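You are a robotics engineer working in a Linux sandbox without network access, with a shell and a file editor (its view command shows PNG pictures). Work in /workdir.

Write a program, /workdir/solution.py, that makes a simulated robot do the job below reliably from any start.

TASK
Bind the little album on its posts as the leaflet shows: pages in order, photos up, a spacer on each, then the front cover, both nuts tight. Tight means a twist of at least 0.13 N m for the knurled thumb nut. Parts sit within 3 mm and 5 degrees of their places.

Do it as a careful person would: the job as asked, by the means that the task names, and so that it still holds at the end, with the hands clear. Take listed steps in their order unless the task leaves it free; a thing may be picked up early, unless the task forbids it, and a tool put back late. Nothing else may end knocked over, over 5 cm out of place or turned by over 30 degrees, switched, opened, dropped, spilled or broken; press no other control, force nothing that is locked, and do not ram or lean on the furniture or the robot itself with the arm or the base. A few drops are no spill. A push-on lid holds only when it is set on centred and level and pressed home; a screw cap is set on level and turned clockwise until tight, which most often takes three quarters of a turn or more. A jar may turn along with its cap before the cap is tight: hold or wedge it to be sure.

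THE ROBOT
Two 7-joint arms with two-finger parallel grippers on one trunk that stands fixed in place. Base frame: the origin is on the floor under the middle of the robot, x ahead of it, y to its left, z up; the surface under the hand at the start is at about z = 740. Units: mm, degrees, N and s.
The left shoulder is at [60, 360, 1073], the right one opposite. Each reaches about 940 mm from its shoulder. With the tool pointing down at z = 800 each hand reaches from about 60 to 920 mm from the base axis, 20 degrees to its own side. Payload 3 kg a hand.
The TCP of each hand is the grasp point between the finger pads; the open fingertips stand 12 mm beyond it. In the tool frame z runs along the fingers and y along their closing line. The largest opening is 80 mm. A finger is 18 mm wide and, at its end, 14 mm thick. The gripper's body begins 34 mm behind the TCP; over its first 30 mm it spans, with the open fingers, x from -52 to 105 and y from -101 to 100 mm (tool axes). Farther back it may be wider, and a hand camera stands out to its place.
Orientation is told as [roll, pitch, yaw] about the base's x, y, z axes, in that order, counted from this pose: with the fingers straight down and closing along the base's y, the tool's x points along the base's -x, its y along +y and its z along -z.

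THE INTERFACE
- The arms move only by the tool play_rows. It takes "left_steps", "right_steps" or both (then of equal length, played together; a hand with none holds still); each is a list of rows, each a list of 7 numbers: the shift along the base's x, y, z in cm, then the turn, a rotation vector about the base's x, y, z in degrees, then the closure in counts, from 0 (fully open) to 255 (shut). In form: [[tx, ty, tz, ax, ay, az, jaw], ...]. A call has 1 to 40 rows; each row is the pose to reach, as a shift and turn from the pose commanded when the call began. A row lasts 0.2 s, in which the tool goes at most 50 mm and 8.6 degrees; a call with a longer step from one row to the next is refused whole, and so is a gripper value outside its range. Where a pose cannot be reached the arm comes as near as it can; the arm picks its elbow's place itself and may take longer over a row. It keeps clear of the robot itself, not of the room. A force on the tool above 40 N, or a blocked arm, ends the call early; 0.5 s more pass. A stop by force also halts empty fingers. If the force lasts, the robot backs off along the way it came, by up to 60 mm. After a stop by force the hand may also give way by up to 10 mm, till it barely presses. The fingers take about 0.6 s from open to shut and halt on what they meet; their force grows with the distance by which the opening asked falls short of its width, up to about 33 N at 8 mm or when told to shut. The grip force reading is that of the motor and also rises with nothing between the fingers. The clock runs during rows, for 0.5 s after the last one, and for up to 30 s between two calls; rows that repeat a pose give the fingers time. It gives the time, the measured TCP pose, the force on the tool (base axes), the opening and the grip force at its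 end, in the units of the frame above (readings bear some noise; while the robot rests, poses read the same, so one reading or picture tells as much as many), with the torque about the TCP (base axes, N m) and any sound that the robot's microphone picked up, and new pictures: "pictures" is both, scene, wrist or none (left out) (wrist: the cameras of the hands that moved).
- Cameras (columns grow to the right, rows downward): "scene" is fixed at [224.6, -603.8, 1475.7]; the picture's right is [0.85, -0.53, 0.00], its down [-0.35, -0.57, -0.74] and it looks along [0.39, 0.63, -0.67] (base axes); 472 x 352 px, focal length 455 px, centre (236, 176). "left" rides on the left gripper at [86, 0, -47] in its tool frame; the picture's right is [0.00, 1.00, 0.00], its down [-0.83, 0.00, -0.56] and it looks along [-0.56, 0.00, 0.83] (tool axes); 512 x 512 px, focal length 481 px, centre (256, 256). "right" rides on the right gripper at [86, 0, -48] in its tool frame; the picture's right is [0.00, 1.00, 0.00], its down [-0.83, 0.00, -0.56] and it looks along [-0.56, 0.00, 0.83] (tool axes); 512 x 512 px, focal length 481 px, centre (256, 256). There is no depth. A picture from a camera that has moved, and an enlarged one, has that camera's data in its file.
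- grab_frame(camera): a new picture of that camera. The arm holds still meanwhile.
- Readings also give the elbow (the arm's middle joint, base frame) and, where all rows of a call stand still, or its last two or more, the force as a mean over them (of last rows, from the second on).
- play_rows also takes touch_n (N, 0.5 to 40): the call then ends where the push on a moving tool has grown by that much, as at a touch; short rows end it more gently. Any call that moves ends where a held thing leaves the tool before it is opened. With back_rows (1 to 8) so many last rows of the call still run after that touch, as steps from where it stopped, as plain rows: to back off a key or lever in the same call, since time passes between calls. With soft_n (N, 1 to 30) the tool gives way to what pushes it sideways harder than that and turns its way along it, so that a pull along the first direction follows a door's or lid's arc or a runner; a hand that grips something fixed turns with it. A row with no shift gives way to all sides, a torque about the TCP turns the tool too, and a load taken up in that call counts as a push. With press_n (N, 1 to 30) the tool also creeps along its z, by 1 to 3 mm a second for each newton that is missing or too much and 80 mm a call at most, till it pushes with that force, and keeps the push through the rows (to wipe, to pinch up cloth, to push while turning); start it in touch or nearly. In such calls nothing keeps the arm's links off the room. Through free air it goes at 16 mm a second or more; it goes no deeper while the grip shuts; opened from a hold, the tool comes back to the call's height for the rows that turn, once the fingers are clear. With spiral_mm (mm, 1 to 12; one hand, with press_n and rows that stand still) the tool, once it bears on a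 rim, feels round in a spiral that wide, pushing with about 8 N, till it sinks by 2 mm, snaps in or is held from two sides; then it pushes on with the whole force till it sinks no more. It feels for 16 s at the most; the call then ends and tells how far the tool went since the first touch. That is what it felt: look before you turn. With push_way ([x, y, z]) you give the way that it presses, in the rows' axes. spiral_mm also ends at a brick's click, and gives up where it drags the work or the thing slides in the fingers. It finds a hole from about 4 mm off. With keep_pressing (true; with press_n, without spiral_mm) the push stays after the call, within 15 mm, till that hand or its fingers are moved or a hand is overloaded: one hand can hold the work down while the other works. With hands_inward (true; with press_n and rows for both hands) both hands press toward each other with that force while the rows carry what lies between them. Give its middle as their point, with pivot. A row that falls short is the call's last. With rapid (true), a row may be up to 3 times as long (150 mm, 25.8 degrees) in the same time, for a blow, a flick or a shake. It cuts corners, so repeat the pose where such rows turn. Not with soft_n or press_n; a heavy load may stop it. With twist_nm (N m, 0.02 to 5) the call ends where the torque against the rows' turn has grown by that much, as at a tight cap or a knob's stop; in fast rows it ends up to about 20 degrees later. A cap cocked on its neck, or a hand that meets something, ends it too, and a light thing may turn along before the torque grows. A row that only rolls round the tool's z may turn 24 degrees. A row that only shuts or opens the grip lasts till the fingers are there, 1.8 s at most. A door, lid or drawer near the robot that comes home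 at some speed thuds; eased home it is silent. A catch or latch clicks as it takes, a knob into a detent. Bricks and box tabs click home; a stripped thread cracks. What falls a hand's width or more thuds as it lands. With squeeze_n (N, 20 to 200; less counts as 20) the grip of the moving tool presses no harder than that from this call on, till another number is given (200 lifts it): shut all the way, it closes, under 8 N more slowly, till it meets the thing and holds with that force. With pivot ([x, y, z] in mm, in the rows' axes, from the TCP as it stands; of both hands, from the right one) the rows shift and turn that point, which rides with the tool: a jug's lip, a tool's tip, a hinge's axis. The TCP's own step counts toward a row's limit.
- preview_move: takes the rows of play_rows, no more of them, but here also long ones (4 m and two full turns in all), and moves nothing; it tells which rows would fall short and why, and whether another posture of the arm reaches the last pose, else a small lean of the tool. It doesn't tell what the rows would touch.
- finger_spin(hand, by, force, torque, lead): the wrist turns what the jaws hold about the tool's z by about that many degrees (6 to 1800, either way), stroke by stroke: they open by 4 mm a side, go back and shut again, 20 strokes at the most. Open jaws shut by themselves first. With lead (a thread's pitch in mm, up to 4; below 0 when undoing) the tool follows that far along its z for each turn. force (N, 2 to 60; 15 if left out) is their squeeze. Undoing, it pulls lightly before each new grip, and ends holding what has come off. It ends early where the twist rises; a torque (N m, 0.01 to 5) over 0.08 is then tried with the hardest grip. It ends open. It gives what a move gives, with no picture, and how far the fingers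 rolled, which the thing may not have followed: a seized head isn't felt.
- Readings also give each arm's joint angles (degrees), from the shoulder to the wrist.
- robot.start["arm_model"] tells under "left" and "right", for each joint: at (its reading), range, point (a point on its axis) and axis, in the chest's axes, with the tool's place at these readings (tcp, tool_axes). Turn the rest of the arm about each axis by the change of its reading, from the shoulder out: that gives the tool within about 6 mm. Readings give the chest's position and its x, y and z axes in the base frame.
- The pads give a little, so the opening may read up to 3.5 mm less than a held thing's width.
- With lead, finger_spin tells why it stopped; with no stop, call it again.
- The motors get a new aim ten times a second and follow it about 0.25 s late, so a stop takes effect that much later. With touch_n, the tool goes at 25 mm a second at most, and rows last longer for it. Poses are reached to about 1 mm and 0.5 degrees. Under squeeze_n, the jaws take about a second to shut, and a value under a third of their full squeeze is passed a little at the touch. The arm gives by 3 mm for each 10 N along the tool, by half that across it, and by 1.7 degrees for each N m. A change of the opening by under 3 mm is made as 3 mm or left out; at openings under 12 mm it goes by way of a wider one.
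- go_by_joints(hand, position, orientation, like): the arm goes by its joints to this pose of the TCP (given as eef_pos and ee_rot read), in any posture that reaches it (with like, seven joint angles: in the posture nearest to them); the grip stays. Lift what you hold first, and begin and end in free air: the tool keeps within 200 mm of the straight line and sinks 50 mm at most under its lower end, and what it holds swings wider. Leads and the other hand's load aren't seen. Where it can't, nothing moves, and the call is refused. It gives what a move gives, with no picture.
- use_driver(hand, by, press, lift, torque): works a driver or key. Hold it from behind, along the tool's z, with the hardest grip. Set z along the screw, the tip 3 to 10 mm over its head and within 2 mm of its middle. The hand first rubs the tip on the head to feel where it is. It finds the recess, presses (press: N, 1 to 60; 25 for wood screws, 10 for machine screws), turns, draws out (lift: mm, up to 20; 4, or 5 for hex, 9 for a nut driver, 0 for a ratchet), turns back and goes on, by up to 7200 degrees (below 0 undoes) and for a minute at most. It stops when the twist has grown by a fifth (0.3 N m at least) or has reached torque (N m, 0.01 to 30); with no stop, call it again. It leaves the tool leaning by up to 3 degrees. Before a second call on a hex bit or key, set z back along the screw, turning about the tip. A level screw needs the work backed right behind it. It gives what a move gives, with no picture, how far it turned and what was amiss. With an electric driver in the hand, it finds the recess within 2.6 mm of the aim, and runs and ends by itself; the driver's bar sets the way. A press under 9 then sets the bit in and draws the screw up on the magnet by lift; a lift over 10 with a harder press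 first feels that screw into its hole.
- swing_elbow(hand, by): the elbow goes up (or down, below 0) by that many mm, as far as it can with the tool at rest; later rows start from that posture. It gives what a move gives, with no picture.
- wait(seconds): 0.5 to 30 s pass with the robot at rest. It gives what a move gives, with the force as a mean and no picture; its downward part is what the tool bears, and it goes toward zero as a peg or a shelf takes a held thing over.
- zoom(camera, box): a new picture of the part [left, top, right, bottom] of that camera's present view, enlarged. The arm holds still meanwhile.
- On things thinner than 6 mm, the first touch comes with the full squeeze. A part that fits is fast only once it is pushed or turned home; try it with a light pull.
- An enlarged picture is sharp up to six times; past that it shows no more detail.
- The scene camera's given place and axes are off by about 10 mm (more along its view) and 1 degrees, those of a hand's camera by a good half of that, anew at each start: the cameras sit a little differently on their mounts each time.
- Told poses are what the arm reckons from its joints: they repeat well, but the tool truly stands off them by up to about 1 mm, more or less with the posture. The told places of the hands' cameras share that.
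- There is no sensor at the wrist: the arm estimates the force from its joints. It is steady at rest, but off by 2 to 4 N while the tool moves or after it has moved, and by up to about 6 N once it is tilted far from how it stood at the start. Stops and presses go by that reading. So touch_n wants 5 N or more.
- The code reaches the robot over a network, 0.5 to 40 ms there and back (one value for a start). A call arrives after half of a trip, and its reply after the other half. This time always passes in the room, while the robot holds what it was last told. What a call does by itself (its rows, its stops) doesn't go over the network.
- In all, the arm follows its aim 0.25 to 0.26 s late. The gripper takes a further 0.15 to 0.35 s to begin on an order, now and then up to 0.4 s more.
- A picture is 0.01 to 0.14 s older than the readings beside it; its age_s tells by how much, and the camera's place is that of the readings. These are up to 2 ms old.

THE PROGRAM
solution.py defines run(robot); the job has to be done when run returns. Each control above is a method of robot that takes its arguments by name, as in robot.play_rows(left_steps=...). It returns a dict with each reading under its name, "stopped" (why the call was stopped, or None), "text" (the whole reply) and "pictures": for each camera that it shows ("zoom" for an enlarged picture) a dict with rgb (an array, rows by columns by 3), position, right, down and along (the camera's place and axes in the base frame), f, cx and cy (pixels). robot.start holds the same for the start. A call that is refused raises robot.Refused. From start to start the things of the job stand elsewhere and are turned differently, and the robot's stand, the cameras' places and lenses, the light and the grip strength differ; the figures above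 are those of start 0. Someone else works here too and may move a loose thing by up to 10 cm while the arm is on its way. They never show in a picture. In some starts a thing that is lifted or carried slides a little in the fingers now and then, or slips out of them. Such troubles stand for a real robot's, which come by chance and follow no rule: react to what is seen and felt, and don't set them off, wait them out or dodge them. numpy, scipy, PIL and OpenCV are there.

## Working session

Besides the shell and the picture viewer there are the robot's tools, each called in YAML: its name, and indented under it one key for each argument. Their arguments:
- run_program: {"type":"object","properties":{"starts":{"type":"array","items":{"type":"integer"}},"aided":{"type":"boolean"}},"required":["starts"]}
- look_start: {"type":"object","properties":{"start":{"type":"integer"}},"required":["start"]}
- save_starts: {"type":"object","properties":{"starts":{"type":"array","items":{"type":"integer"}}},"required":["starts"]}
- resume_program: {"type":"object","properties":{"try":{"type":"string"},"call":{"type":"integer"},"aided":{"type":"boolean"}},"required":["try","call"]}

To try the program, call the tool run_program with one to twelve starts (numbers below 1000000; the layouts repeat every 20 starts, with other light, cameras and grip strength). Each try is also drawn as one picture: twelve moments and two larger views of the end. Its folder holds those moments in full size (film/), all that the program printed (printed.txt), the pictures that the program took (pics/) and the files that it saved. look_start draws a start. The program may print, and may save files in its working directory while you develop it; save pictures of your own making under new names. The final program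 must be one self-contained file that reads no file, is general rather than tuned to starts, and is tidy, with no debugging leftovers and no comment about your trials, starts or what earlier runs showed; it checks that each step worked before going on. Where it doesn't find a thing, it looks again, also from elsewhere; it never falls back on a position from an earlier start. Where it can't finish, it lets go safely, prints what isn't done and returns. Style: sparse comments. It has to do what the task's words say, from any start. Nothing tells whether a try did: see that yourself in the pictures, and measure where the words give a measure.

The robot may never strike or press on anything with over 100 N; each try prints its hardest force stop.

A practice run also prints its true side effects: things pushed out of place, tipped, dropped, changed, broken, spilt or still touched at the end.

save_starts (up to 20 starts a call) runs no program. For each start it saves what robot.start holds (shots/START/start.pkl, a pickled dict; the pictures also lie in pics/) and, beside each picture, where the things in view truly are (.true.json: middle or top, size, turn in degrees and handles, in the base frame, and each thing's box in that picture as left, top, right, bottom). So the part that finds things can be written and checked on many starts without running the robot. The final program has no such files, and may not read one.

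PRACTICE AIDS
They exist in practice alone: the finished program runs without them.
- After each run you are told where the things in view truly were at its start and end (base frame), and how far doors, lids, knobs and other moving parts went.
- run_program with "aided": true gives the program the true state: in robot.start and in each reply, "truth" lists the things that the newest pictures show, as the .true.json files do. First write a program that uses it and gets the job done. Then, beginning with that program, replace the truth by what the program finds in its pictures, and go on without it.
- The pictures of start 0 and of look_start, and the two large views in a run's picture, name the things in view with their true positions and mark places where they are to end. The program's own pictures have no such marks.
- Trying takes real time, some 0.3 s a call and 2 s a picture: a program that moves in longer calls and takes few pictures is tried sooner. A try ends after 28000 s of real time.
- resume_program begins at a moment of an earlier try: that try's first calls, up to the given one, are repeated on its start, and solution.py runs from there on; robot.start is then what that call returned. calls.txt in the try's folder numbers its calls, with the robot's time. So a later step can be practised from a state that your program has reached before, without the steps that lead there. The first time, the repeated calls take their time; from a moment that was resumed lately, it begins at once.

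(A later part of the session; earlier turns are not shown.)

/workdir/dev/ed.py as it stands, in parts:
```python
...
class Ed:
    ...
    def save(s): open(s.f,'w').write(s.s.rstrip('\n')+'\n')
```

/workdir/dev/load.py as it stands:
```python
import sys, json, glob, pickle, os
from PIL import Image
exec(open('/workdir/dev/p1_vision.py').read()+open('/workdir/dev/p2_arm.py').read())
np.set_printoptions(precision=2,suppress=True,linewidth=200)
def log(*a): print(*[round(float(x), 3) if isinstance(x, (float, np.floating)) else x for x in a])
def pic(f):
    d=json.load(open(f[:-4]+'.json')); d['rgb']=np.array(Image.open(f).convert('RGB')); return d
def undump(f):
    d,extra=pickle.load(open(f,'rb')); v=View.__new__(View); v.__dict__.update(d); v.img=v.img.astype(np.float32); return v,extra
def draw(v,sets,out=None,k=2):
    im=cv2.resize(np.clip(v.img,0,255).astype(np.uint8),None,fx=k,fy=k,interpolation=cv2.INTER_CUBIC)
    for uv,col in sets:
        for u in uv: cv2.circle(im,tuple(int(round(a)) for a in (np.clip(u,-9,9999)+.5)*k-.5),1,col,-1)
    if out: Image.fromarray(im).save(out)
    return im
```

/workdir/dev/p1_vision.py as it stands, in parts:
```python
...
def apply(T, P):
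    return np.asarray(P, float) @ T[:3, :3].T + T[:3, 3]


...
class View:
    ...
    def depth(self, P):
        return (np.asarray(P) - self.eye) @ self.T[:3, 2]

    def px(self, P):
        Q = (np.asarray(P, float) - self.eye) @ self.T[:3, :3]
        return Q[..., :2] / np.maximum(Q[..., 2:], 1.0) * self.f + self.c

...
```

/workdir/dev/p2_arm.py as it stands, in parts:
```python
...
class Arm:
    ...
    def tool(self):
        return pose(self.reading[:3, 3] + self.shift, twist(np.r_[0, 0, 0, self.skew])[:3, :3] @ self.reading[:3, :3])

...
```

run_program:
  starts: [0,2,3,10]
  aided: true

```text
start 0: the program crashed; ended at 1247 s after 526 calls; force stops 0; side effects: none; picture: runs/028_start0/film.png
truly, at the start (base frame, mm): red album page middle [645.0, -180.0, 767.0], turned -90.0 degrees; spacer strip middle [705.0, 355.0, 766.0], turned 0.0 degrees; yellow album page middle [535.0, 240.0, 767.0], turned -90.0 degrees; spacer strip middle [705.0, 410.0, 766.0], turned 0.0 degrees; green album page middle [755.0, 240.0, 767.0], turned -90.0 degrees; spacer strip middle [705.0, -295.0, 766.0], turned 0.0 degrees; teal album page middle [535.0, -180.0, 767.0], turned -90.0 degrees; spacer strip middle [705.0, -350.0, 766.0], turned 0.0 degrees; pink album page middle [645.0, 240.0, 767.0], turned -90.0 degrees; spacer strip middle [515.0, 30.0, 766.0], turned -90.0 degrees; front cover middle [755.0, -180.0, 766.0], turned -90.0 degrees; knurled thumb nut middle [574.0, 81.0, 759.0], turned -144.0 degrees; knurled thumb nut middle [580.0, -5.0, 759.0], turned -90.0 degrees; back cover middle [685.0, 30.0, 792.0], turned -90.0 degrees; grey project board middle [645.0, 30.0, 755.0], turned -90.0 degrees; red twine middle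 [762.0, 512.0, 745.0]
truly, at the end (base frame, mm): red album page middle [645.0, -180.0, 767.0], turned -90.0 degrees; yellow album page middle [535.0, 240.0, 767.0], turned -90.0 degrees; spacer strip middle [705.0, -295.0, 766.0], turned 0.0 degrees; teal album page middle [535.0, -180.0, 767.0], turned -90.0 degrees; spacer strip middle [705.0, -350.0, 766.0], turned 0.0 degrees; spacer strip middle [515.0, 30.0, 766.0], turned -90.0 degrees; front cover middle [755.0, -180.0, 766.0], turned -90.0 degrees; knurled thumb nut middle [697.0, 79.0, 777.0], turned 114.0 degrees; knurled thumb nut middle [767.0, 86.0, 762.0], turned -2.0 degrees; back cover middle [669.0, 33.0, 796.0], turned -102.0 degrees; grey project board middle [645.0, 30.0, 755.0], turned -90.0 degrees; album leaflet middle [979.0, 56.0, 873.0], turned -83.0 degrees
Trying again: the nut is not on its post.
Trying again: the nut is out of reach.
Trying again: the nut is out of reach.
Trying again: the nut is out of reach.
Trying again: the nut is out of reach.
Trying again: the nut is not on its post.
Trying again: the nut is out of reach.
Trying again: the nut is out of reach.
Trying again: the nut is out of reach.
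Trying again: the nut is out of reach.
Traceback (most recent call last):
  File "solution.py", line 1937, in run
    job.approach(arm, nut, G, 30); job.pick(arm, nut)
    ~~~~~~~~~~~~^^^^^^^^^^^^^^^^^
  File "solution.py", line 1329, in approach
    raise Trouble(f'the {name} is not where it was')
<run_path>.Trouble: the nut is not where it was

start 2: the program ran to its end; ended at 1535 s after 686 calls; force stops 0; side effects: none; picture: runs/028_start2/film.png
truly, at the start (base frame, mm): red album page middle [595.0, -280.0, 767.0], turned -90.0 degrees; spacer strip middle [655.0, 255.0, 766.0], turned 0.0 degrees; yellow album page middle [485.0, 140.0, 767.0], turned -90.0 degrees; spacer strip middle [655.0, 310.0, 766.0], turned 0.0 degrees; green album page middle [705.0, 140.0, 767.0], turned -90.0 degrees; spacer strip middle [655.0, -395.0, 766.0], turned 0.0 degrees; teal album page middle [485.0, -280.0, 767.0], turned -90.0 degrees; spacer strip middle [655.0, -450.0, 766.0], turned 0.0 degrees; pink album page middle [595.0, 140.0, 767.0], turned -90.0 degrees; spacer strip middle [465.0, -70.0, 766.0], turned -90.0 degrees; front cover middle [705.0, -280.0, 766.0], turned -90.0 degrees; knurled thumb nut middle [546.0, -25.0, 759.0], turned 76.0 degrees; knurled thumb nut middle [530.0, -105.0, 759.0], turned -90.0 degrees; back cover middle [635.0, -70.0, 792.0], turned -90.0 degrees; album leaflet middle [894.0, -70.0, 873.0], turned -90.0 degrees; grey project board middle [595.0, -70.0, 755.0], turned -90.0 degrees
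truly, at the end (base frame, mm): red album page middle [595.0, -280.0, 767.0], turned -90.0 degrees; spacer strip middle [655.0, 255.0, 766.0], turned 0.0 degrees; yellow album page middle [485.0, 140.0, 767.0], turned -90.0 degrees; spacer strip middle [655.0, 310.0, 766.0], turned 0.0 degrees; green album page middle [705.0, 140.0, 767.0], turned -90.0 degrees; spacer strip middle [655.0, -395.0, 766.0], turned 0.0 degrees; teal album page middle [485.0, -280.0, 767.0], turned -90.0 degrees; spacer strip middle [655.0, -450.0, 766.0], turned 0.0 degrees; pink album page middle [595.0, 140.0, 767.0], turned -90.0 degrees; spacer strip middle [465.0, -70.0, 766.0], turned -90.0 degrees; front cover middle [705.0, -280.0, 766.0], turned -90.0 degrees; knurled thumb nut middle [656.0, -120.0, 775.0], turned -34.0 degrees; knurled thumb nut middle [656.0, -20.0, 775.0], turned -23.0 degrees; red twine middle [712.0, 412.0, 745.0]
Trying again: the nut is not on its post.
Trying again: the nut is not where it was.
Trying again: the nut is not where it was.
Trying again: the nut is not where it was.
Trying again: the nut is not where it was.
Trying again: the nut is not where it was.
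Trying again: the nut is not where it was.
Trying again: the nut is not where it was.
Trying again: the nut is not where it was.
Trying again: the nut is not where it was.

start 3: the program crashed; ended at 141 s after 55 calls; force stops 0; side effects: none; picture: runs/028_start3/film.png
truly, at the start (base frame, mm): red album page middle [545.0, -280.0, 767.0], turned -90.0 degrees; spacer strip middle [605.0, 255.0, 766.0], turned 0.0 degrees; yellow album page middle [435.0, 140.0, 767.0], turned -90.0 degrees; spacer strip middle [605.0, 310.0, 766.0], turned 0.0 degrees; green album page middle [655.0, 140.0, 767.0], turned -90.0 degrees; spacer strip middle [605.0, -395.0, 766.0], turned 0.0 degrees; teal album page middle [435.0, -280.0, 767.0], turned -90.0 degrees; spacer strip middle [605.0, -450.0, 766.0], turned 0.0 degrees; pink album page middle [545.0, 140.0, 767.0], turned -90.0 degrees; spacer strip middle [415.0, -70.0, 766.0], turned -90.0 degrees; front cover middle [655.0, -280.0, 766.0], turned -90.0 degrees; knurled thumb nut middle [469.0, -25.0, 759.0], turned -79.0 degrees; knurled thumb nut middle [480.0, -105.0, 759.0], turned -90.0 degrees; red twine middle [662.0, 412.0, 745.0]; back cover middle [585.0, -70.0, 792.0], turned -90.0 degrees; grey project board middle [545.0, -70.0, 755.0], turned -90.0 degrees
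truly, at the end (base frame, mm): red album page middle [545.0, -280.0, 767.0], turned -90.0 degrees; spacer strip middle [605.0, 255.0, 766.0], turned 0.0 degrees; yellow album page middle [435.0, 140.0, 767.0], turned -90.0 degrees; spacer strip middle [605.0, 310.0, 766.0], turned 0.0 degrees; green album page middle [655.0, 140.0, 767.0], turned -90.0 degrees; spacer strip middle [605.0, -395.0, 766.0], turned 0.0 degrees; teal album page middle [435.0, -280.0, 767.0], turned -90.0 degrees; pink album page middle [545.0, 140.0, 767.0], turned -90.0 degrees; spacer strip middle [415.0, -70.0, 766.0], turned -90.0 degrees; front cover middle [655.0, -280.0, 766.0], turned -90.0 degrees; knurled thumb nut middle [469.0, -25.0, 759.0], turned -79.0 degrees; knurled thumb nut middle [480.0, -105.0, 759.0], turned -90.0 degrees; grey project board middle [545.0, -70.0, 755.0], turned -90.0 degrees; back cover middle [585.0, -70.0, 792.0], turned -90.0 degrees; album leaflet middle [844.0, -101.0, 873.0], turned -87.0 degrees; red twine middle [662.0, 412.0, 745.0]
Traceback (most recent call last):
  File "solution.py", line 1937, in run
    job.approach(arm, nut, G, 30); job.pick(arm, nut)
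                                   ~~~~~~~~^^^^^^^^^^
  File "solution.py", line 1372, in pick
    raise Trouble(f'the {name_of(part.kind)} is not in the fingers')
<run_path>.Trouble: the nut is not in the fingers

start 10: the program crashed; ended at 143 s after 59 calls; force stops 0; side effects: pa nut1 is still touched; picture: runs/028_start10/film.png
truly, at the start (base frame, mm): red album page middle [645.0, -330.0, 767.0], turned -90.0 degrees; spacer strip middle [705.0, 205.0, 766.0], turned 0.0 degrees; yellow album page middle [535.0, 90.0, 767.0], turned -90.0 degrees; spacer strip middle [705.0, 260.0, 766.0], turned 0.0 degrees; green album page middle [755.0, 90.0, 767.0], turned -90.0 degrees; spacer strip middle [705.0, -445.0, 766.0], turned 0.0 degrees; teal album page middle [535.0, -330.0, 767.0], turned -90.0 degrees; spacer strip middle [705.0, -500.0, 766.0], turned 0.0 degrees; pink album page middle [645.0, 90.0, 767.0], turned -90.0 degrees; spacer strip middle [515.0, -120.0, 766.0], turned -90.0 degrees; front cover middle [755.0, -330.0, 766.0], turned -90.0 degrees; knurled thumb nut middle [598.0, -91.0, 759.0], turned 132.0 degrees; knurled thumb nut middle [580.0, -155.0, 759.0], turned -90.0 degrees; back cover middle [685.0, -120.0, 792.0], turned -90.0 degrees; grey project board middle [645.0, -120.0, 755.0], turned -90.0 degrees
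truly, at the end (base frame, mm): red album page middle [645.0, -330.0, 767.0], turned -90.0 degrees; spacer strip middle [705.0, 205.0, 766.0], turned 0.0 degrees; yellow album page middle [535.0, 90.0, 767.0], turned -90.0 degrees; spacer strip middle [705.0, 260.0, 766.0], turned 0.0 degrees; green album page middle [755.0, 90.0, 767.0], turned -90.0 degrees; spacer strip middle [705.0, -445.0, 766.0], turned 0.0 degrees; teal album page middle [535.0, -330.0, 767.0], turned -90.0 degrees; spacer strip middle [705.0, -500.0, 766.0], turned 0.0 degrees; pink album page middle [645.0, 90.0, 767.0], turned -90.0 degrees; spacer strip middle [515.0, -120.0, 766.0], turned -90.0 degrees; front cover middle [755.0, -330.0, 766.0], turned -90.0 degrees; knurled thumb nut middle [598.0, -91.0, 759.0], turned 132.0 degrees; knurled thumb nut middle [580.0, -154.0, 760.0], turned -89.0 degrees; grey project board middle [645.0, -120.0, 755.0], turned -90.0 degrees; back cover middle [685.0, -120.0, 792.0], turned -90.0 degrees; album leaflet middle [935.0, -165.0, 873.0], turned -88.0 degrees
Traceback (most recent call last):
  File "solution.py", line 1937, in run
    job.approach(arm, nut, G, 30); job.pick(arm, nut)
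                                   ~~~~~~~~^^^^^^^^^^
  File "solution.py", line 1374, in pick
    self.in_hand(arm, part)
    ~~~~~~~~~~~~^^^^^^^^^^^
  File "solution.py", line 1153, in in_hand
    raise Trouble(f'the {name} slid in the fingers')
<run_path>.Trouble: the nut slid in the fingers
```

```bash
cd /workdir; for s in 0 2; do echo == $s; sed 's/\[[0-9]*\]//g' runs/028_start$s/log.txt | grep -v "stroke \|^  loc \(red\|yell\|green\|teal\|pink\|cover\)" | sed -n '8,110p' | cut -c1-330; done; for s in 3 10; do tail -n 5 runs/028_start$s/log.txt; done
```

```text
== 0
  loc nut [573.83  80.33 753.62] -0.0 0.0 0.99
  loc nut [573.98  80.21 753.77] -0.0 0.01 0.93
  held [ 2.79 -0.54 -1.12  3.33  3.88  0.02] 0.68 16.0
laid 62.4 [{'name': 'knurled thumb nut', 'centre': [554.0, 83.0, 762.0], 'size': [18.0, 18.0, 11.0], 'yaw': -120.0, 'tilt': 90, 'foot_top_z': [751.0, 774.0]}, {'name': 'knurled thumb nut', 'centre': [580.0, -5.0, 759.0], 'size': [18.0, 18.0, 11.0], 'yaw': -90.0, 'tilt': 0, 'foot_top_z': [754.0, 765.0]}]
  found nut [558.84  79.63 761.99] -98.96 89.43 1.46
   true knurled thumb nut [554.0, 83.0, 762.0] -120.0 90
nut None  25 t 165.3
stand up left [552.58  83.33 770.25] [ 0.18 -0.11 -0.98] 18.0 36 -1.1 [600.92 106.48 772.46]
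  lying [-1.28  0.35  0.77 -0.25  1.29 -0.  ] 0.74
  found nut [600.16 105.53 753.91] 0.0 0.0 1.85
   true knurled thumb nut [600.0, 107.0, 759.0] 142.0 180
nut left  0.78 [ 0.  0. 14.] [ 0.  0. -1.] t 208.5
  loc nut [599.94 105.47 753.91] 0.0 0.0 0.95
  loc nut [599.97 105.41 753.94] 0.0 0.0 1.0
  held [-7.14  2.33  5.15  3.16 -0.85  0.03] 0.8 16.0
  held [ 0.02 -0.14  0.22 -0.02 -1.24  0.  ] 0.87 16.0
  home 4 0.23
  nut on stopped in row 8 (left hand): the force on the tool changed  0.02 [ 1.5 -0.7  3. ]
  held [ 1.31 -2.5   3.91 -2.55  0.4   0.01] 0.4 16.1
  home 4 1.73
  nut on stopped in row 4 (left hand): the force on the tool changed  -2.05 [-0.9  0.3  2.1]
  groped [-3.3  -4.92  0.58] [ 0.4 -9.4  9. ] : [0.14, 0.05, -0.07]
right_width: 80.0
right_grip_force: 0.1
right_joint angles: [-24.0, -28.2, 7.1, 148.5, 3.7, 59.5, -19.5]
right_elbow: [-6.0, -319.0, 1390.0]
left joints allow a turn about the tool's z of: [210.0, -160.0]
the left tool went since the first touch: [3.5, 4.0, -2.2]
chest position: [-0.4, -0.4, 1073.2]
chest axes: [[1.0, 0.0, 0.0002], [0.0, 1.0, 0.0002], [-0.0002, -0.0002, 1.0]]
  held [ 1.98  5.45 -1.67  4.35  1.91  0.01] 0.6 16.1
  home 4 1.59
  nut on stopped in row 8 (left hand): the force on the tool changed  2.46 [-0.8  0.8  0.3]
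  nut at [-49.79  21.93  54.09] 0.04
TROUBLE the nut is not on its post
  at [704.56  78.75 861.23] 30.0 283.7 None
   truth knurled thumb nut [700.0, 79.0, 778.0] 110.0 174
   truth knurled thumb nut [580.0, -5.0, 759.0] -90.0 0
   state_285.3
   true knurled thumb nut [700.0, 79.0, 778.0] 110.0 174
parts [('red', 646, -181, 763), ('yellow', 536, 239, 763), ('pink', 646, 240, 761), ('teal', 535, -180, 763), ('spacer', 706, 354, 764), ('spacer', 705, 409, 764), ('spacer', 515, 29, 764), ('cover', 756, -181, 763), ('green', 752, 238, 768), ('spacer', 705, -352, 762), ('spacer', 706, -297, 761), ('nut', 580, -6, 753), ('nut', 
   true knurled thumb nut [700.0, 79.0, 778.0] 110.0 174
   true knurled thumb nut [700.0, 79.0, 778.0] 110.0 174
   true knurled thumb nut [700.0, 79.0, 778.0] 110.0 174
  unwound [-29.7 -28.7  12.6 148.4   6.6  59.8 -21.7] [ 0.33  0.   -0.25  0.23  0.1   0.21] None
  found nut [933.68  17.72 809.52] 0.0 0.0 1.13
   true knurled thumb nut [700.0, 79.0, 778.0] 110.0 174
nut None  25 t 409.8
TROUBLE the nut is out of reach
  at [766.82  29.97 984.02] 79.8 409.8 None
   truth knurled thumb nut [700.0, 79.0, 778.0] 110.0 174
   truth knurled thumb nut [580.0, -5.0, 759.0] -90.0 0
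   state_422.4
  found nut [926.2   18.15 812.69] 20.74 20.07 1.08
   true knurled thumb nut [700.0, 79.0, 778.0] 110.0 174
nut None  25 t 433.0
TROUBLE the nut is out of reach
  at [901.46   6.14 984.03] 79.8 433.0 None
   truth knurled thumb nut [700.0, 79.0, 778.0] 110.0 174
   truth knurled thumb nut [580.0, -5.0, 759.0] -90.0 0
   state_447.9
   true knurled thumb nut [700.0, 79.0, 778.0] 110.0 174
parts [('red', 646, -182, 762), ('cover', 756, -182, 764), ('pink', 646, 239, 763), ('yellow', 535, 239, 764), ('teal', 536, -180, 764), ('spacer', 705, 354, 764), ('spacer', 706, -296, 763), ('spacer', 705, 409, 765), ('green', 752, 240, 766), ('spacer', 515, 29, 764), ('spacer', 707, -352, 761), ('nut', 582, -5, 754), ('nut', 
   true knurled thumb nut [700.0, 79.0, 778.0] 110.0 174
  unwound [-29.5 -28.7  12.2 148.5   6.8  59.7 -22.3] [ 0.07 -0.47  0.61 -0.07 -0.08 -0.1 ] None
   true knurled thumb nut [700.0, 79.0, 778.0] 110.0 174
   true knurled thumb nut [700.0, 79.0, 778.0] 110.0 174
   true knurled thumb nut [700.0, 79.0, 778.0] 110.0 174
nut None  25 t 554.5
TROUBLE the nut is out of reach
  at [ 910.85 -125.12  982.91] 80.0 554.5 None
   truth knurled thumb nut [700.0, 79.0, 778.0] 110.0 174
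   truth knurled thumb nut [580.0, -5.0, 759.0] -90.0 0
   state_568.0
   true knurled thumb nut [700.0, 79.0, 778.0] 110.0 174
  unwound [-30.6 -28.9  13.3 148.5   7.3  59.9 -22.8] [-0.03  0.07 -0.65  0.06  0.   -0.2 ] None
parts [('red', 646, -181, 763), ('pink', 646, 239, 763), ('spacer', 706, 354, 763), ('yellow', 536, 239, 762), ('spacer', 706, 409, 763), ('cover', 756, -181, 764), ('teal', 535, -180, 764), ('spacer', 515, 29, 763), ('green', 752, 237, 769), ('spacer', 706, -297, 762), ('spacer', 705, -352, 762), ('nut', 580, -6, 753), ('nut', 
   true knurled thumb nut [700.0, 79.0, 778.0] 110.0 174
  unwound [-29.4 -28.7  12.2 148.6   6.7  59.6 -22.3] [-0.18  0.06  0.38 -0.03 -0.11 -0.19] None
   true knurled thumb nut [700.0, 79.0, 778.0] 110.0 174
   true knurled thumb nut [700.0, 79.0, 778.0] 110.0 174
   true knurled thumb nut [700.0, 79.0, 778.0] 110.0 174
nut None  25 t 674.8
TROUBLE the nut is out of reach
  at [ 910.59 -124.34  984.12] 80.0 674.8 None
   truth knurled thumb nut [700.0, 79.0, 778.0] 110.0 174
   truth knurled thumb nut [580.0, -5.0, 759.0] -90.0 0
   state_686.9
   true knurled thumb nut [700.0, 79.0, 778.0] 110.0 174
parts [('teal', 535, -181, 763), ('red', 643, -182, 767), ('yellow', 536, 239, 763), ('pink', 646, 239, 764), ('cover', 754, -180, 766), ('spacer', 515, 30, 766), ('spacer', 705, -352, 763), ('spacer', 705, -296, 764), ('spacer', 706, 354, 764), ('spacer', 706, 410, 763), ('green', 755, 239, 764), ('nut', 581, -7, 754), ('nut', 
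nut left  0.83 [ 0.  0. 14.] [ 0.  0. -1.] t 732.1
  loc nut [580.09  -5.83 753.64] 0.0 0.0 0.99
  loc nut [580.21  -5.91 753.69] -0.0 0.0 0.91
  held [-0.    0.16  0.02 -0.78 -0.05 -0.  ] 0.73 17.1
  held [ 0.    0.    0.04 -0.04 -0.01 -0.  ] 0.73 17.1
  home 0 0.2
  nut on stopped in row 6 (left hand): the force on the tool changed  -1.91 [-0.5 -1.3  0.6]
  held [ 0.    0.    0.01 -0.05 -0.04  0.  ] 0.73 17.1
  home 4 0.33
  nut on stopped in row 5 (left hand): the force on the tool changed  -1.98 [ 0.4 -1.5  3.7]
  groped [-1.33 -0.66 27.52] [-0.5  0.3  1. ] , 59.8, -20.1]
right_elbow: [-5.1, -318.1, 1390.0]
left joints allow a turn about the tool's z of: [200.0, -180.0]
== 2
album left [634.93 -70.18 766.03] -89.89 0.68 0.0
  loc nut [ 531.25 -105.5   753.95] -0.0 0.0 1.0
  loc nut [ 531.06 -105.29  753.98] -0.0 0.0 1.0
  held [-0.25  0.13 -0.07  0.25 -0.49  0.  ] 0.98 16.4
laid 76.0 [{'name': 'knurled thumb nut', 'centre': [546.0, -25.0, 759.0], 'size': [18.0, 18.0, 11.0], 'yaw': 76.0, 'tilt': 0, 'foot_top_z': [754.0, 765.0]}, {'name': 'knurled thumb nut', 'centre': [521.0, -128.0, 762.0], 'size': [18.0, 18.0, 11.0], 'yaw': 117.0, 'tilt': 90, 'foot_top_z': [751.0, 774.0]}]
  found nut [ 516.94 -130.97  761.48] -37.94 89.1 1.54
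   true knurled thumb nut [521.0, -128.0, 762.0] 117.0 90
nut None  25 t 162.3
stand up right [ 520.31 -129.36  769.89] [ 0.19  0.09 -0.98] 18.0 36 -1.11 [ 520.61 -147.68  772.79]
  lying [-0.72  0.16 -0.17 -1.23 -1.74  0.  ] 0.74
  found nut [ 520.04 -147.51  753.07] 0.0 0.0 1.77
   true knurled thumb nut [519.0, -147.0, 759.0] -52.0 180
nut right  0.72 [ 0.  0. 14.] [ 0.  0. -1.] t 201.2
  loc nut [ 519.95 -147.54  753.06] -0.0 0.0 0.92
  loc nut [ 520.18 -147.15  753.1 ] -0.0 0.0 0.89
  held [-0.06 -0.26  0.54  0.22 -0.29  0.  ] 1.0 17.1
  held [ 0.03 -0.03 -0.02 -0.28  0.13 -0.  ] 1.0 17.1
  home 1 0.2
  nut on None 7.24 [ 2.6 -0.1  0.4]
  nut at [-49.82  20.01  50.58] 0.03
TROUBLE the nut is not on its post
  at [655.7  -21.02 856.68] 30.1 231.2 None
   truth knurled thumb nut [546.0, -25.0, 759.0] 76.0 0
   truth knurled thumb nut [655.0, -21.0, 775.0] -23.0 180
   state_232.8
   true knurled thumb nut [655.0, -21.0, 775.0] -23.0 180
parts [('pink', 597, 140, 761), ('red', 596, -281, 763), ('teal', 486, -281, 763), ('yellow', 486, 140, 762), ('spacer', 656, 254, 762), ('spacer', 465, -70, 764), ('spacer', 655, 309, 763), ('cover', 706, -282, 764), ('green', 704, 137, 768), ('spacer', 656, -452, 762), ('spacer', 656, -397, 762), ('nut', 547, -26, 754), ('nut'
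   true knurled thumb nut [655.0, -21.0, 775.0] -23.0 180
   true knurled thumb nut [655.0, -21.0, 775.0] -23.0 180
   true knurled thumb nut [655.0, -21.0, 775.0] -23.0 180
   true knurled thumb nut [655.0, -21.0, 775.0] -23.0 180
nut right  0.7 [ 0.  0. 14.] [ 0.  0. -1.] t 348.0
  loc nut [645.69 -27.93 810.67] 29.8 0.0 0.22
TROUBLE the nut is not where it was
  at [650.7  -24.17 924.99] 29.8 353.6 None
   truth knurled thumb nut [546.0, -25.0, 759.0] 76.0 0
   truth knurled thumb nut [655.0, -21.0, 775.0] -23.0 180
   state_355.5
   true knurled thumb nut [655.0, -21.0, 775.0] -23.0 180
parts [('teal', 486, -282, 762), ('red', 594, -283, 767), ('cover', 703, -281, 766), ('spacer', 466, -71, 764), ('spacer', 655, -397, 765), ('yellow', 486, 139, 763), ('spacer', 656, -452, 764), ('pink', 596, 139, 764), ('spacer', 654, 253, 766), ('green', 704, 139, 764), ('spacer', 653, 308, 766), ('nut', 547, -26, 754), ('nut'
   true knurled thumb nut [655.0, -21.0, 775.0] -23.0 180
   true knurled thumb nut [655.0, -21.0, 775.0] -23.0 180
   true knurled thumb nut [655.0, -21.0, 775.0] -23.0 180
   true knurled thumb nut [655.0, -21.0, 775.0] -23.0 180
nut right  0.7 [ 0.  0. 14.] [ 0.  0. -1.] t 475.0
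  loc nut [645.36 -27.67 810.67] 29.8 0.0 0.23
TROUBLE the nut is not where it was
  at [650.79 -23.49 924.47] 29.8 480.6 None
   truth knurled thumb nut [546.0, -25.0, 759.0] 76.0 0
   truth knurled thumb nut [655.0, -21.0, 775.0] -23.0 180
   state_482.6
   true knurled thumb nut [655.0, -21.0, 775.0] -23.0 180
  unwound [-23.2 -28.1   6.3 148.4   3.6  59.6 -19.3] [-0.22 -0.14 -0.22 -0.05 -0.12  0.15] None
parts [('red', 595, -282, 763), ('teal', 485, -282, 762), ('cover', 706, -282, 765), ('spacer', 655, 254, 765), ('spacer', 656, -397, 763), ('pink', 596, 139, 764), ('yellow', 486, 139, 764), ('spacer', 654, 309, 765), ('spacer', 466, -71, 764), ('spacer', 656, -452, 762), ('green', 703, 140, 766), ('nut', 547, -28, 754), ('nut'
   true knurled thumb nut [655.0, -21.0, 775.0] -23.0 180
  unwound [-23.2 -28.2   6.4 148.5   3.3  59.4 -19.1] [ 0.51 -0.16  0.57  0.38 -0.12  0.12] None
   true knurled thumb nut [655.0, -21.0, 775.0] -23.0 180
   true knurled thumb nut [655.0, -21.0, 775.0] -23.0 180
   true knurled thumb nut [655.0, -21.0, 775.0] -23.0 180
nut right  0.7 [ 0.  0. 14.] [ 0.  0. -1.] t 602.5
  loc nut [645.29 -27.91 810.67] 29.8 0.0 0.21
TROUBLE the nut is not where it was
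  at [651.03 -24.09 924.64] 30.4 607.7 None
   truth knurled thumb nut [546.0, -25.0, 759.0] 76.0 0
   truth knurled thumb nut [655.0, -21.0, 775.0] -23.0 180
   state_609.6
   true knurled thumb nut [655.0, -21.0, 775.0] -23.0 180
  unwound [-23.1 -28.1   6.3 148.5   3.5  59.3 -19.4] [-0.05 -0.46  0.42  0.05 -0.25  0.03] None
parts [('red', 596, -281, 763), ('teal', 486, -281, 763), ('pink', 597, 140, 762), ('spacer', 656, 254, 763), ('spacer', 465, -70, 764), ('yellow', 486, 140, 762), ('spacer', 656, 309, 763), ('green', 703, 137, 768), ('cover', 705, -282, 764), ('spacer', 655, -452, 762), ('spacer', 656, -397, 762), ('nut', 547, -26, 754), ('nut'
   true knurled thumb nut [655.0, -21.0, 775.0] -23.0 180
  unwound [-23.2 -28.1   6.3 148.4   3.5  59.6 -19.2] [ 0.3  -0.31 -0.05 -0.05 -0.05  0.24] None
   true knurled thumb nut [655.0, -21.0, 775.0] -23.0 180
  unwound [-38.7 -29.8  20.7 148.2  11.6  60.4 -26.2] [ 0.25  0.09  0.61  0.06 -0.04 -0.05] None
   true knurled thumb nut [655.0, -21.0, 775.0] -23.0 180
   true knurled thumb nut [655.0, -21.0, 775.0] -23.0 180
nut right  0.7 [ 0.  0. 14.] [ 0.  0. -1.] t 733.5
  loc nut [645.09 -27.89 810.67] 29.8 0.0 0.21
TROUBLE the nut is not where it was
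  at [650.74 -24.29 924.93] 30.4 738.5 None
   truth knurled thumb nut [546.0, -25.0, 759.0] 76.0 0
   truth knurled thumb nut [655.0, -21.0, 775.0] -23.0 180
   state_740.4
   true knurled thumb nut [655.0, -21.0, 775.0] -23.0 180
  unwound [-23.  -28.2   6.1 148.6   3.4  59.3 -19.5] [ 0.17 -0.22  0.14  0.06 -0.24 -0.18] None
  unwound [-37.7 -29.7  19.9 148.1  11.   60.5 -26. ] [ 0.34 -0.08 -0.28 -0.04 -0.03  0.24] None
parts [('teal', 485, -281, 763), ('cover', 706, -283, 765), ('red', 594, -283, 768), ('spacer', 656, -397, 763), ('yellow', 486, 139, 763), ('spacer', 466, -71, 764), ('spacer', 655, -453, 764), ('pink', 596, 139, 764), ('spacer', 654, 254, 766), ('green', 704, 139, 764), ('nut', 547, -26, 754), ('spacer', 656, 309, 763), ('nut'
   true knurled thumb nut [655.0, -21.0, 775.0] -23.0 180
  unwound [-23.  -28.2   6.2 148.6   3.4  59.3 -19.3] [-0.01 -0.06 -0.07  0.14 -0.33 -0.07] None
   true knurled thumb nut [655.0, -21.0, 775.0] -23.0 180
   true knurled thumb nut [655.0, -21.0, 775.0] -23.0 180
   true knurled thumb nut [655.0, -21.0, 775.0] -23.0 180
nut right  0.7 [ 0.  0. 14.] [ 0.  0. -1.] t 858.9
  loc nut [645.47 -27.94 810.67] 29.8 0.0 0.24
TROUBLE the nut is not where it was
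  at [650.96 -24.07 924.87] 29.4 863.9 None
   truth knurled thumb nut [546.0, -25.0, 759.0] 76.0 0
   truth knurled thumb nut [655.0, -21.0, 775.0] -23.0 180
   state_865.8
   true knurled thumb nut [655.0, -21.0, 775.0] -23.0 180
  unwound [-23.3 -28.1   6.5 148.5   3.5  59.4 -19.3] [-0.17  0.09  0.2   0.15 -0.15  0.04] None
parts [('red', 595, -282, 763), ('teal', 485, -281, 762), ('cover', 706, -282, 765), ('spacer', 656, -398, 763), ('pink', 596, 139, 764), ('spacer', 655, 309, 765), ('spacer', 655, 254, 764), ('yellow', 486, 139, 765), ('green', 703, 140, 767), ('spacer', 466, -71, 764), ('spacer', 657, -453, 762), ('nut', 547, -28, 754), ('nut'
   true knurled thumb nut [655.0, -21.0, 775.0] -23.0 180
  unwound [-23.  -28.1   6.3 148.5   3.3  59.3 -19. ] [-0.12 -0.49 -0.18  0.24 -0.24  0.23] None
[6][7][8]parts [('red', 545, -282, 763), ('pink', 548, 140, 764), ('spacer', 415, -70, 764), ('yellow', 437, 140, 765), ('spacer', 606, 255, 767), ('green', 657, 141, 766), ('spacer', 605, -396, 764), ('spacer', 605, 310, 767), ('cover', 655, -281, 764), ('teal', 435, -280, 763), ('spacer', 606, -452, 762), ('nut', 472, -26, 754), ('nut', 482, -100, 754)]
[9][10][11]album right [584.28 -70.3  765.91] -90.14 0.7 0.0
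  unwound [-11.2 -28.   -5.  148.4  -2.7  59.3 -14.1] [-0.4   0.16 -0.53  0.12 -0.31  0.15] None
[12][13]album left [585.84 -69.77 766.18] -89.76 0.74 0.0
[14]  loc nut [468.83 -24.91 754.14] 0.0 0.0 0.96
  unwound [ -4.5 -28.5 -11.5 148.5  -6.3  59.5 -11.4] [ 0.    0.21  0.28  0.01 -0.08 -0.02] None
[12][13]album left [ 684.37 -119.85  765.92] -90.1 0.72 0.0
[14]  loc nut [ 579.2  -154.52  753.38] -0.0 0.0 0.99
[15]  loc nut [ 579.57 -154.39  753.43] -0.0 0.0 0.95
[16]  held [13.39  7.56 -5.57  0.44  1.27 -0.  ] 0.63 16.1
```

```bash
cd /workdir; sed 's/\[[0-9]*\]//g' runs/028_start2/log.txt | grep -v "stroke \|true kn\|^parts\|unwound" | tail -n 32 | cut -c1-330; ls runs/028_start2/*.pkl | head -40; cat dev/show.py
```

```text
end [{'name': 'knurled thumb nut', 'centre': [546.0, -25.0, 759.0], 'size': [18.0, 18.0, 11.0], 'yaw': 76.0, 'tilt': 0, 'foot_top_z': [754.0, 765.0]}, {'name': 'knurled thumb nut', 'centre': [655.0, -21.0, 775.0], 'size': [18.0, 18.0, 11.0], 'yaw': -23.0, 'tilt': 180, 'foot_top_z': [770.0, 781.0]}]
  loc nut [547.13 -25.45 754.  ] -0.0 0.0 0.99
  loc nut [546.76 -25.42 754.02] -0.0 0.0 0.99
  held [-0.12  0.09  0.07  0.44 -0.23  0.  ] 1.0 17.1
laid 80.2 [{'name': 'knurled thumb nut', 'centre': [529.0, -30.0, 762.0], 'size': [18.0, 18.0, 11.0], 'yaw': 120.0, 'tilt': 90, 'foot_top_z': [751.0, 774.0]}, {'name': 'knurled thumb nut', 'centre': [655.0, -21.0, 775.0], 'size': [18.0, 18.0, 11.0], 'yaw': -23.0, 'tilt': 180, 'foot_top_z': [770.0, 781.0]}]
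  found nut [524.45 -33.94 762.44] -55.46 89.74 1.5
nut None  25 t 1382.4
stand up right [526.95 -32.51 770.55] [ 0.27  0.15 -0.95] 18.0 36 -1.18 [522.44 -74.5  772.85]
  lying [ 0.11  0.38  0.11  0.04 -1.82 -0.  ] 0.74
  found nut [523.16 -73.81 753.08] 0.0 0.0 1.74
nut right  0.76 [ 0.  0. 14.] [ 0.  0. -1.] t 1423.7
  loc nut [523.1  -73.75 753.08] -0.0 0.0 0.91
  loc nut [523.35 -73.42 753.13] -0.0 0.0 0.89
  held [-0.2   0.04  0.45  0.1  -0.49  0.  ] 1.0 16.1
  held [ 0.01 -0.02 -0.03 -0.19  0.51  0.  ] 1.0 16.1
  home 1 0.18
  nut on stopped in row 6 (right hand): the force on the tool changed 0.15 [ 2.4 -1.4  1.8]
  held [ 0.   -0.01 -0.   -0.06  0.04  0.  ] 1.0 16.1
  home 2 0.22
  nut on stopped in row 6 (right hand): the force on the tool changed 0.31 [ 2.8 -0.6  0.7]
  groped [-0.04 -2.41 47.81] [ 2.5 -1.2  2. ] .7, -4.7]
right_elbow: [337.0, -337.0, 1245.1]
right joints allow a turn about the tool's z of: [170.0, -220.0]
the right tool went since the first touch: [-1.1, 2.3, -47.4]
chest position: [-0.1, -0.0, 1073.1]
chest axes: [[1.0, 0.0, 0.0], [0.0, 1.0, 0.0], [0.0, 0.0, 1.0]]
stopped in row 3 (right hand): it sank and bears again, or is held from two sides; the commanded pose is now the measured one
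  nut at [48.56 20.35  2.91] 0.62
  nut at [48.5  19.9   3.45] 0.7
end [{'name': 'knurled thumb nut', 'centre': [656.0, -120.0, 775.0], 'size': [18.0, 18.0, 11.0], 'yaw': -34.0, 'tilt': 180, 'foot_top_z': [770.0, 781.0]}, {'name': 'knurled thumb nut', 'centre': [656.0, -20.0, 775.0], 'size': [18.0, 18.0, 11.0], 'yaw': -23.0, 'tilt': 180, 'foot_top_z': [770.0, 781.0]}]
right [-14.  -28.1  -2.4 148.6  -1.1  59.3 -15.5]
left [ 12.7 -31.3 -27.6 147.9 -15.8  61.4  -3.5]
runs/028_start2/state_1107.5.pkl
runs/028_start2/state_1229.7.pkl
runs/028_start2/state_1355.2.pkl
runs/028_start2/state_232.8.pkl
runs/028_start2/state_355.5.pkl
runs/028_start2/state_482.6.pkl
runs/028_start2/state_609.6.pkl
runs/028_start2/state_740.4.pkl
runs/028_start2/state_865.8.pkl
runs/028_start2/state_985.7.pkl
runs/028_start2/v001_over.pkl
runs/028_start2/v002_over.pkl
runs/028_start2/v003_over.pkl
runs/028_start2/v004_loc_red.pkl
runs/028_start2/v005_loc_pink.pkl
runs/028_start2/v006_over.pkl
runs/028_start2/v007_over.pkl
runs/028_start2/v008_over.pkl
runs/028_start2/v009_posts.pkl
runs/028_start2/v010_posts.pkl
runs/028_start2/v011_posts.pkl
runs/028_start2/v012_posts.pkl
runs/028_start2/v013_posts.pkl
runs/028_start2/v014_loc_nut.pkl
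runs/028_start2/v015_loc_nut.pkl
runs/028_start2/v016_held_nut.pkl
runs/028_start2/v017_round.pkl
runs/028_start2/v018_round.pkl
runs/028_start2/v019_round.pkl
runs/028_start2/v020_lying.pkl
runs/028_start2/v021_round.pkl
runs/028_start2/v022_round.pkl
runs/028_start2/v023_round.pkl
runs/028_start2/v024_loc_nut.pkl
runs/028_start2/v025_loc_nut.pkl
runs/028_start2/v026_held_nut.pkl
runs/028_start2/v027_held_nut.pkl
runs/028_start2/v028_nutpost.pkl
runs/028_start2/v029_fail.pkl
runs/028_start2/v030_round.pkl
exec(open('/workdir/dev/load.py').read())
# usage: show.py cols file.pkl ... ; overlays the expected pose (green) and refit edges (red)
cols=int(sys.argv[1]); ims=[]
for f in sys.argv[2:]:
    v,ex=undump(f); name=os.path.basename(f)[:-4]; kind=name.split('_')[-1]
    sets=[]
    T=ex.get('T'); T=v.tool@ex['H'] if 'H' in ex else T
    if 'nutpost' in name: kind='nut'
    if T is not None and kind in TINT:
        T2,fit=fit_part([v],kind,T,(6,3,3,1,6,2))
        e=part_edges(v,kind,T2,.7)
        sets=[(e.uv,(255,255,0))]
        if kind!='nut': sets.append((v.px(apply(T,outline(kind)[0])),(0,255,0)))
        print(name,'grey',v.grey,untwist(inv(T)@T2),round(fit,2))
    im=draw(v,sets,k=1).copy(); cv2.putText(im,f.split('/')[-2][4:]+' '+name,(4,14),0,.5,(255,255,0)); ims.append(im)
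while len(ims)%cols: ims.append(0*ims[0])
Image.fromarray(np.vstack([np.hstack(ims[i:i+cols]) for i in range(0,len(ims),cols)])).save('/tmp/m.png')
```

```bash
cd /workdir; cat dev/load.py; cat > /tmp/crop.py <<'EOF'
exec(open('/workdir/dev/load.py').read())
ims=[]
for f in sys.argv[2:]:
    v,ex=undump(f)
    T=ex.get('T'); T=v.tool@ex['H'] if 'H' in ex else T
    c=v.px(apply(T,[0,0,5.5])); r=int(20*v.f/v.depth(T[:3,3]))
    im=cv2.getRectSubPix(np.float32(v.img),(2*r,2*r),tuple(map(float,c)))
    im=cv2.resize(np.clip(im,0,255).astype(np.uint8),(360,360),interpolation=cv2.INTER_CUBIC)
    cv2.putText(im,f.split('/')[-2][4:]+' '+os.path.basename(f)[:-4],(4,14),0,.5,(255,255,0)); ims.append(im)
cols=int(sys.argv[1])
while len(ims)%cols: ims.append(0*ims[0])
Image.fromarray(np.vstack([np.hstack(ims[i:i+cols]) for i in range(0,len(ims),cols)])).save('/tmp/m.png')
EOF
python3 /tmp/crop.py 4 runs/028_start2/v0{15,16,20,25,26,27}_*.pkl runs/028_start0/v0{15,16,20,25,26,27}_*.pkl
```

```text
import sys, json, glob, pickle, os
from PIL import Image
exec(open('/workdir/dev/p1_vision.py').read()+open('/workdir/dev/p2_arm.py').read())
np.set_printoptions(precision=2,suppress=True,linewidth=200)
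def log(*a): print(*[round(float(x), 3) if isinstance(x, (float, np.floating)) else x for x in a])
def pic(f):
    d=json.load(open(f[:-4]+'.json')); d['rgb']=np.array(Image.open(f).convert('RGB')); return d
def undump(f):
    d,extra=pickle.load(open(f,'rb')); v=View.__new__(View); v.__dict__.update(d); v.img=v.img.astype(np.float32); return v,extra
def draw(v,sets,out=None,k=2):
    im=cv2.resize(np.clip(v.img,0,255).astype(np.uint8),None,fx=k,fy=k,interpolation=cv2.INTER_CUBIC)
    for uv,col in sets:
        for u in uv: cv2.circle(im,tuple(int(round(a)) for a in (np.clip(u,-9,9999)+.5)*k-.5),1,col,-1)
    if out: Image.fromarray(im).save(out)
    return im
```

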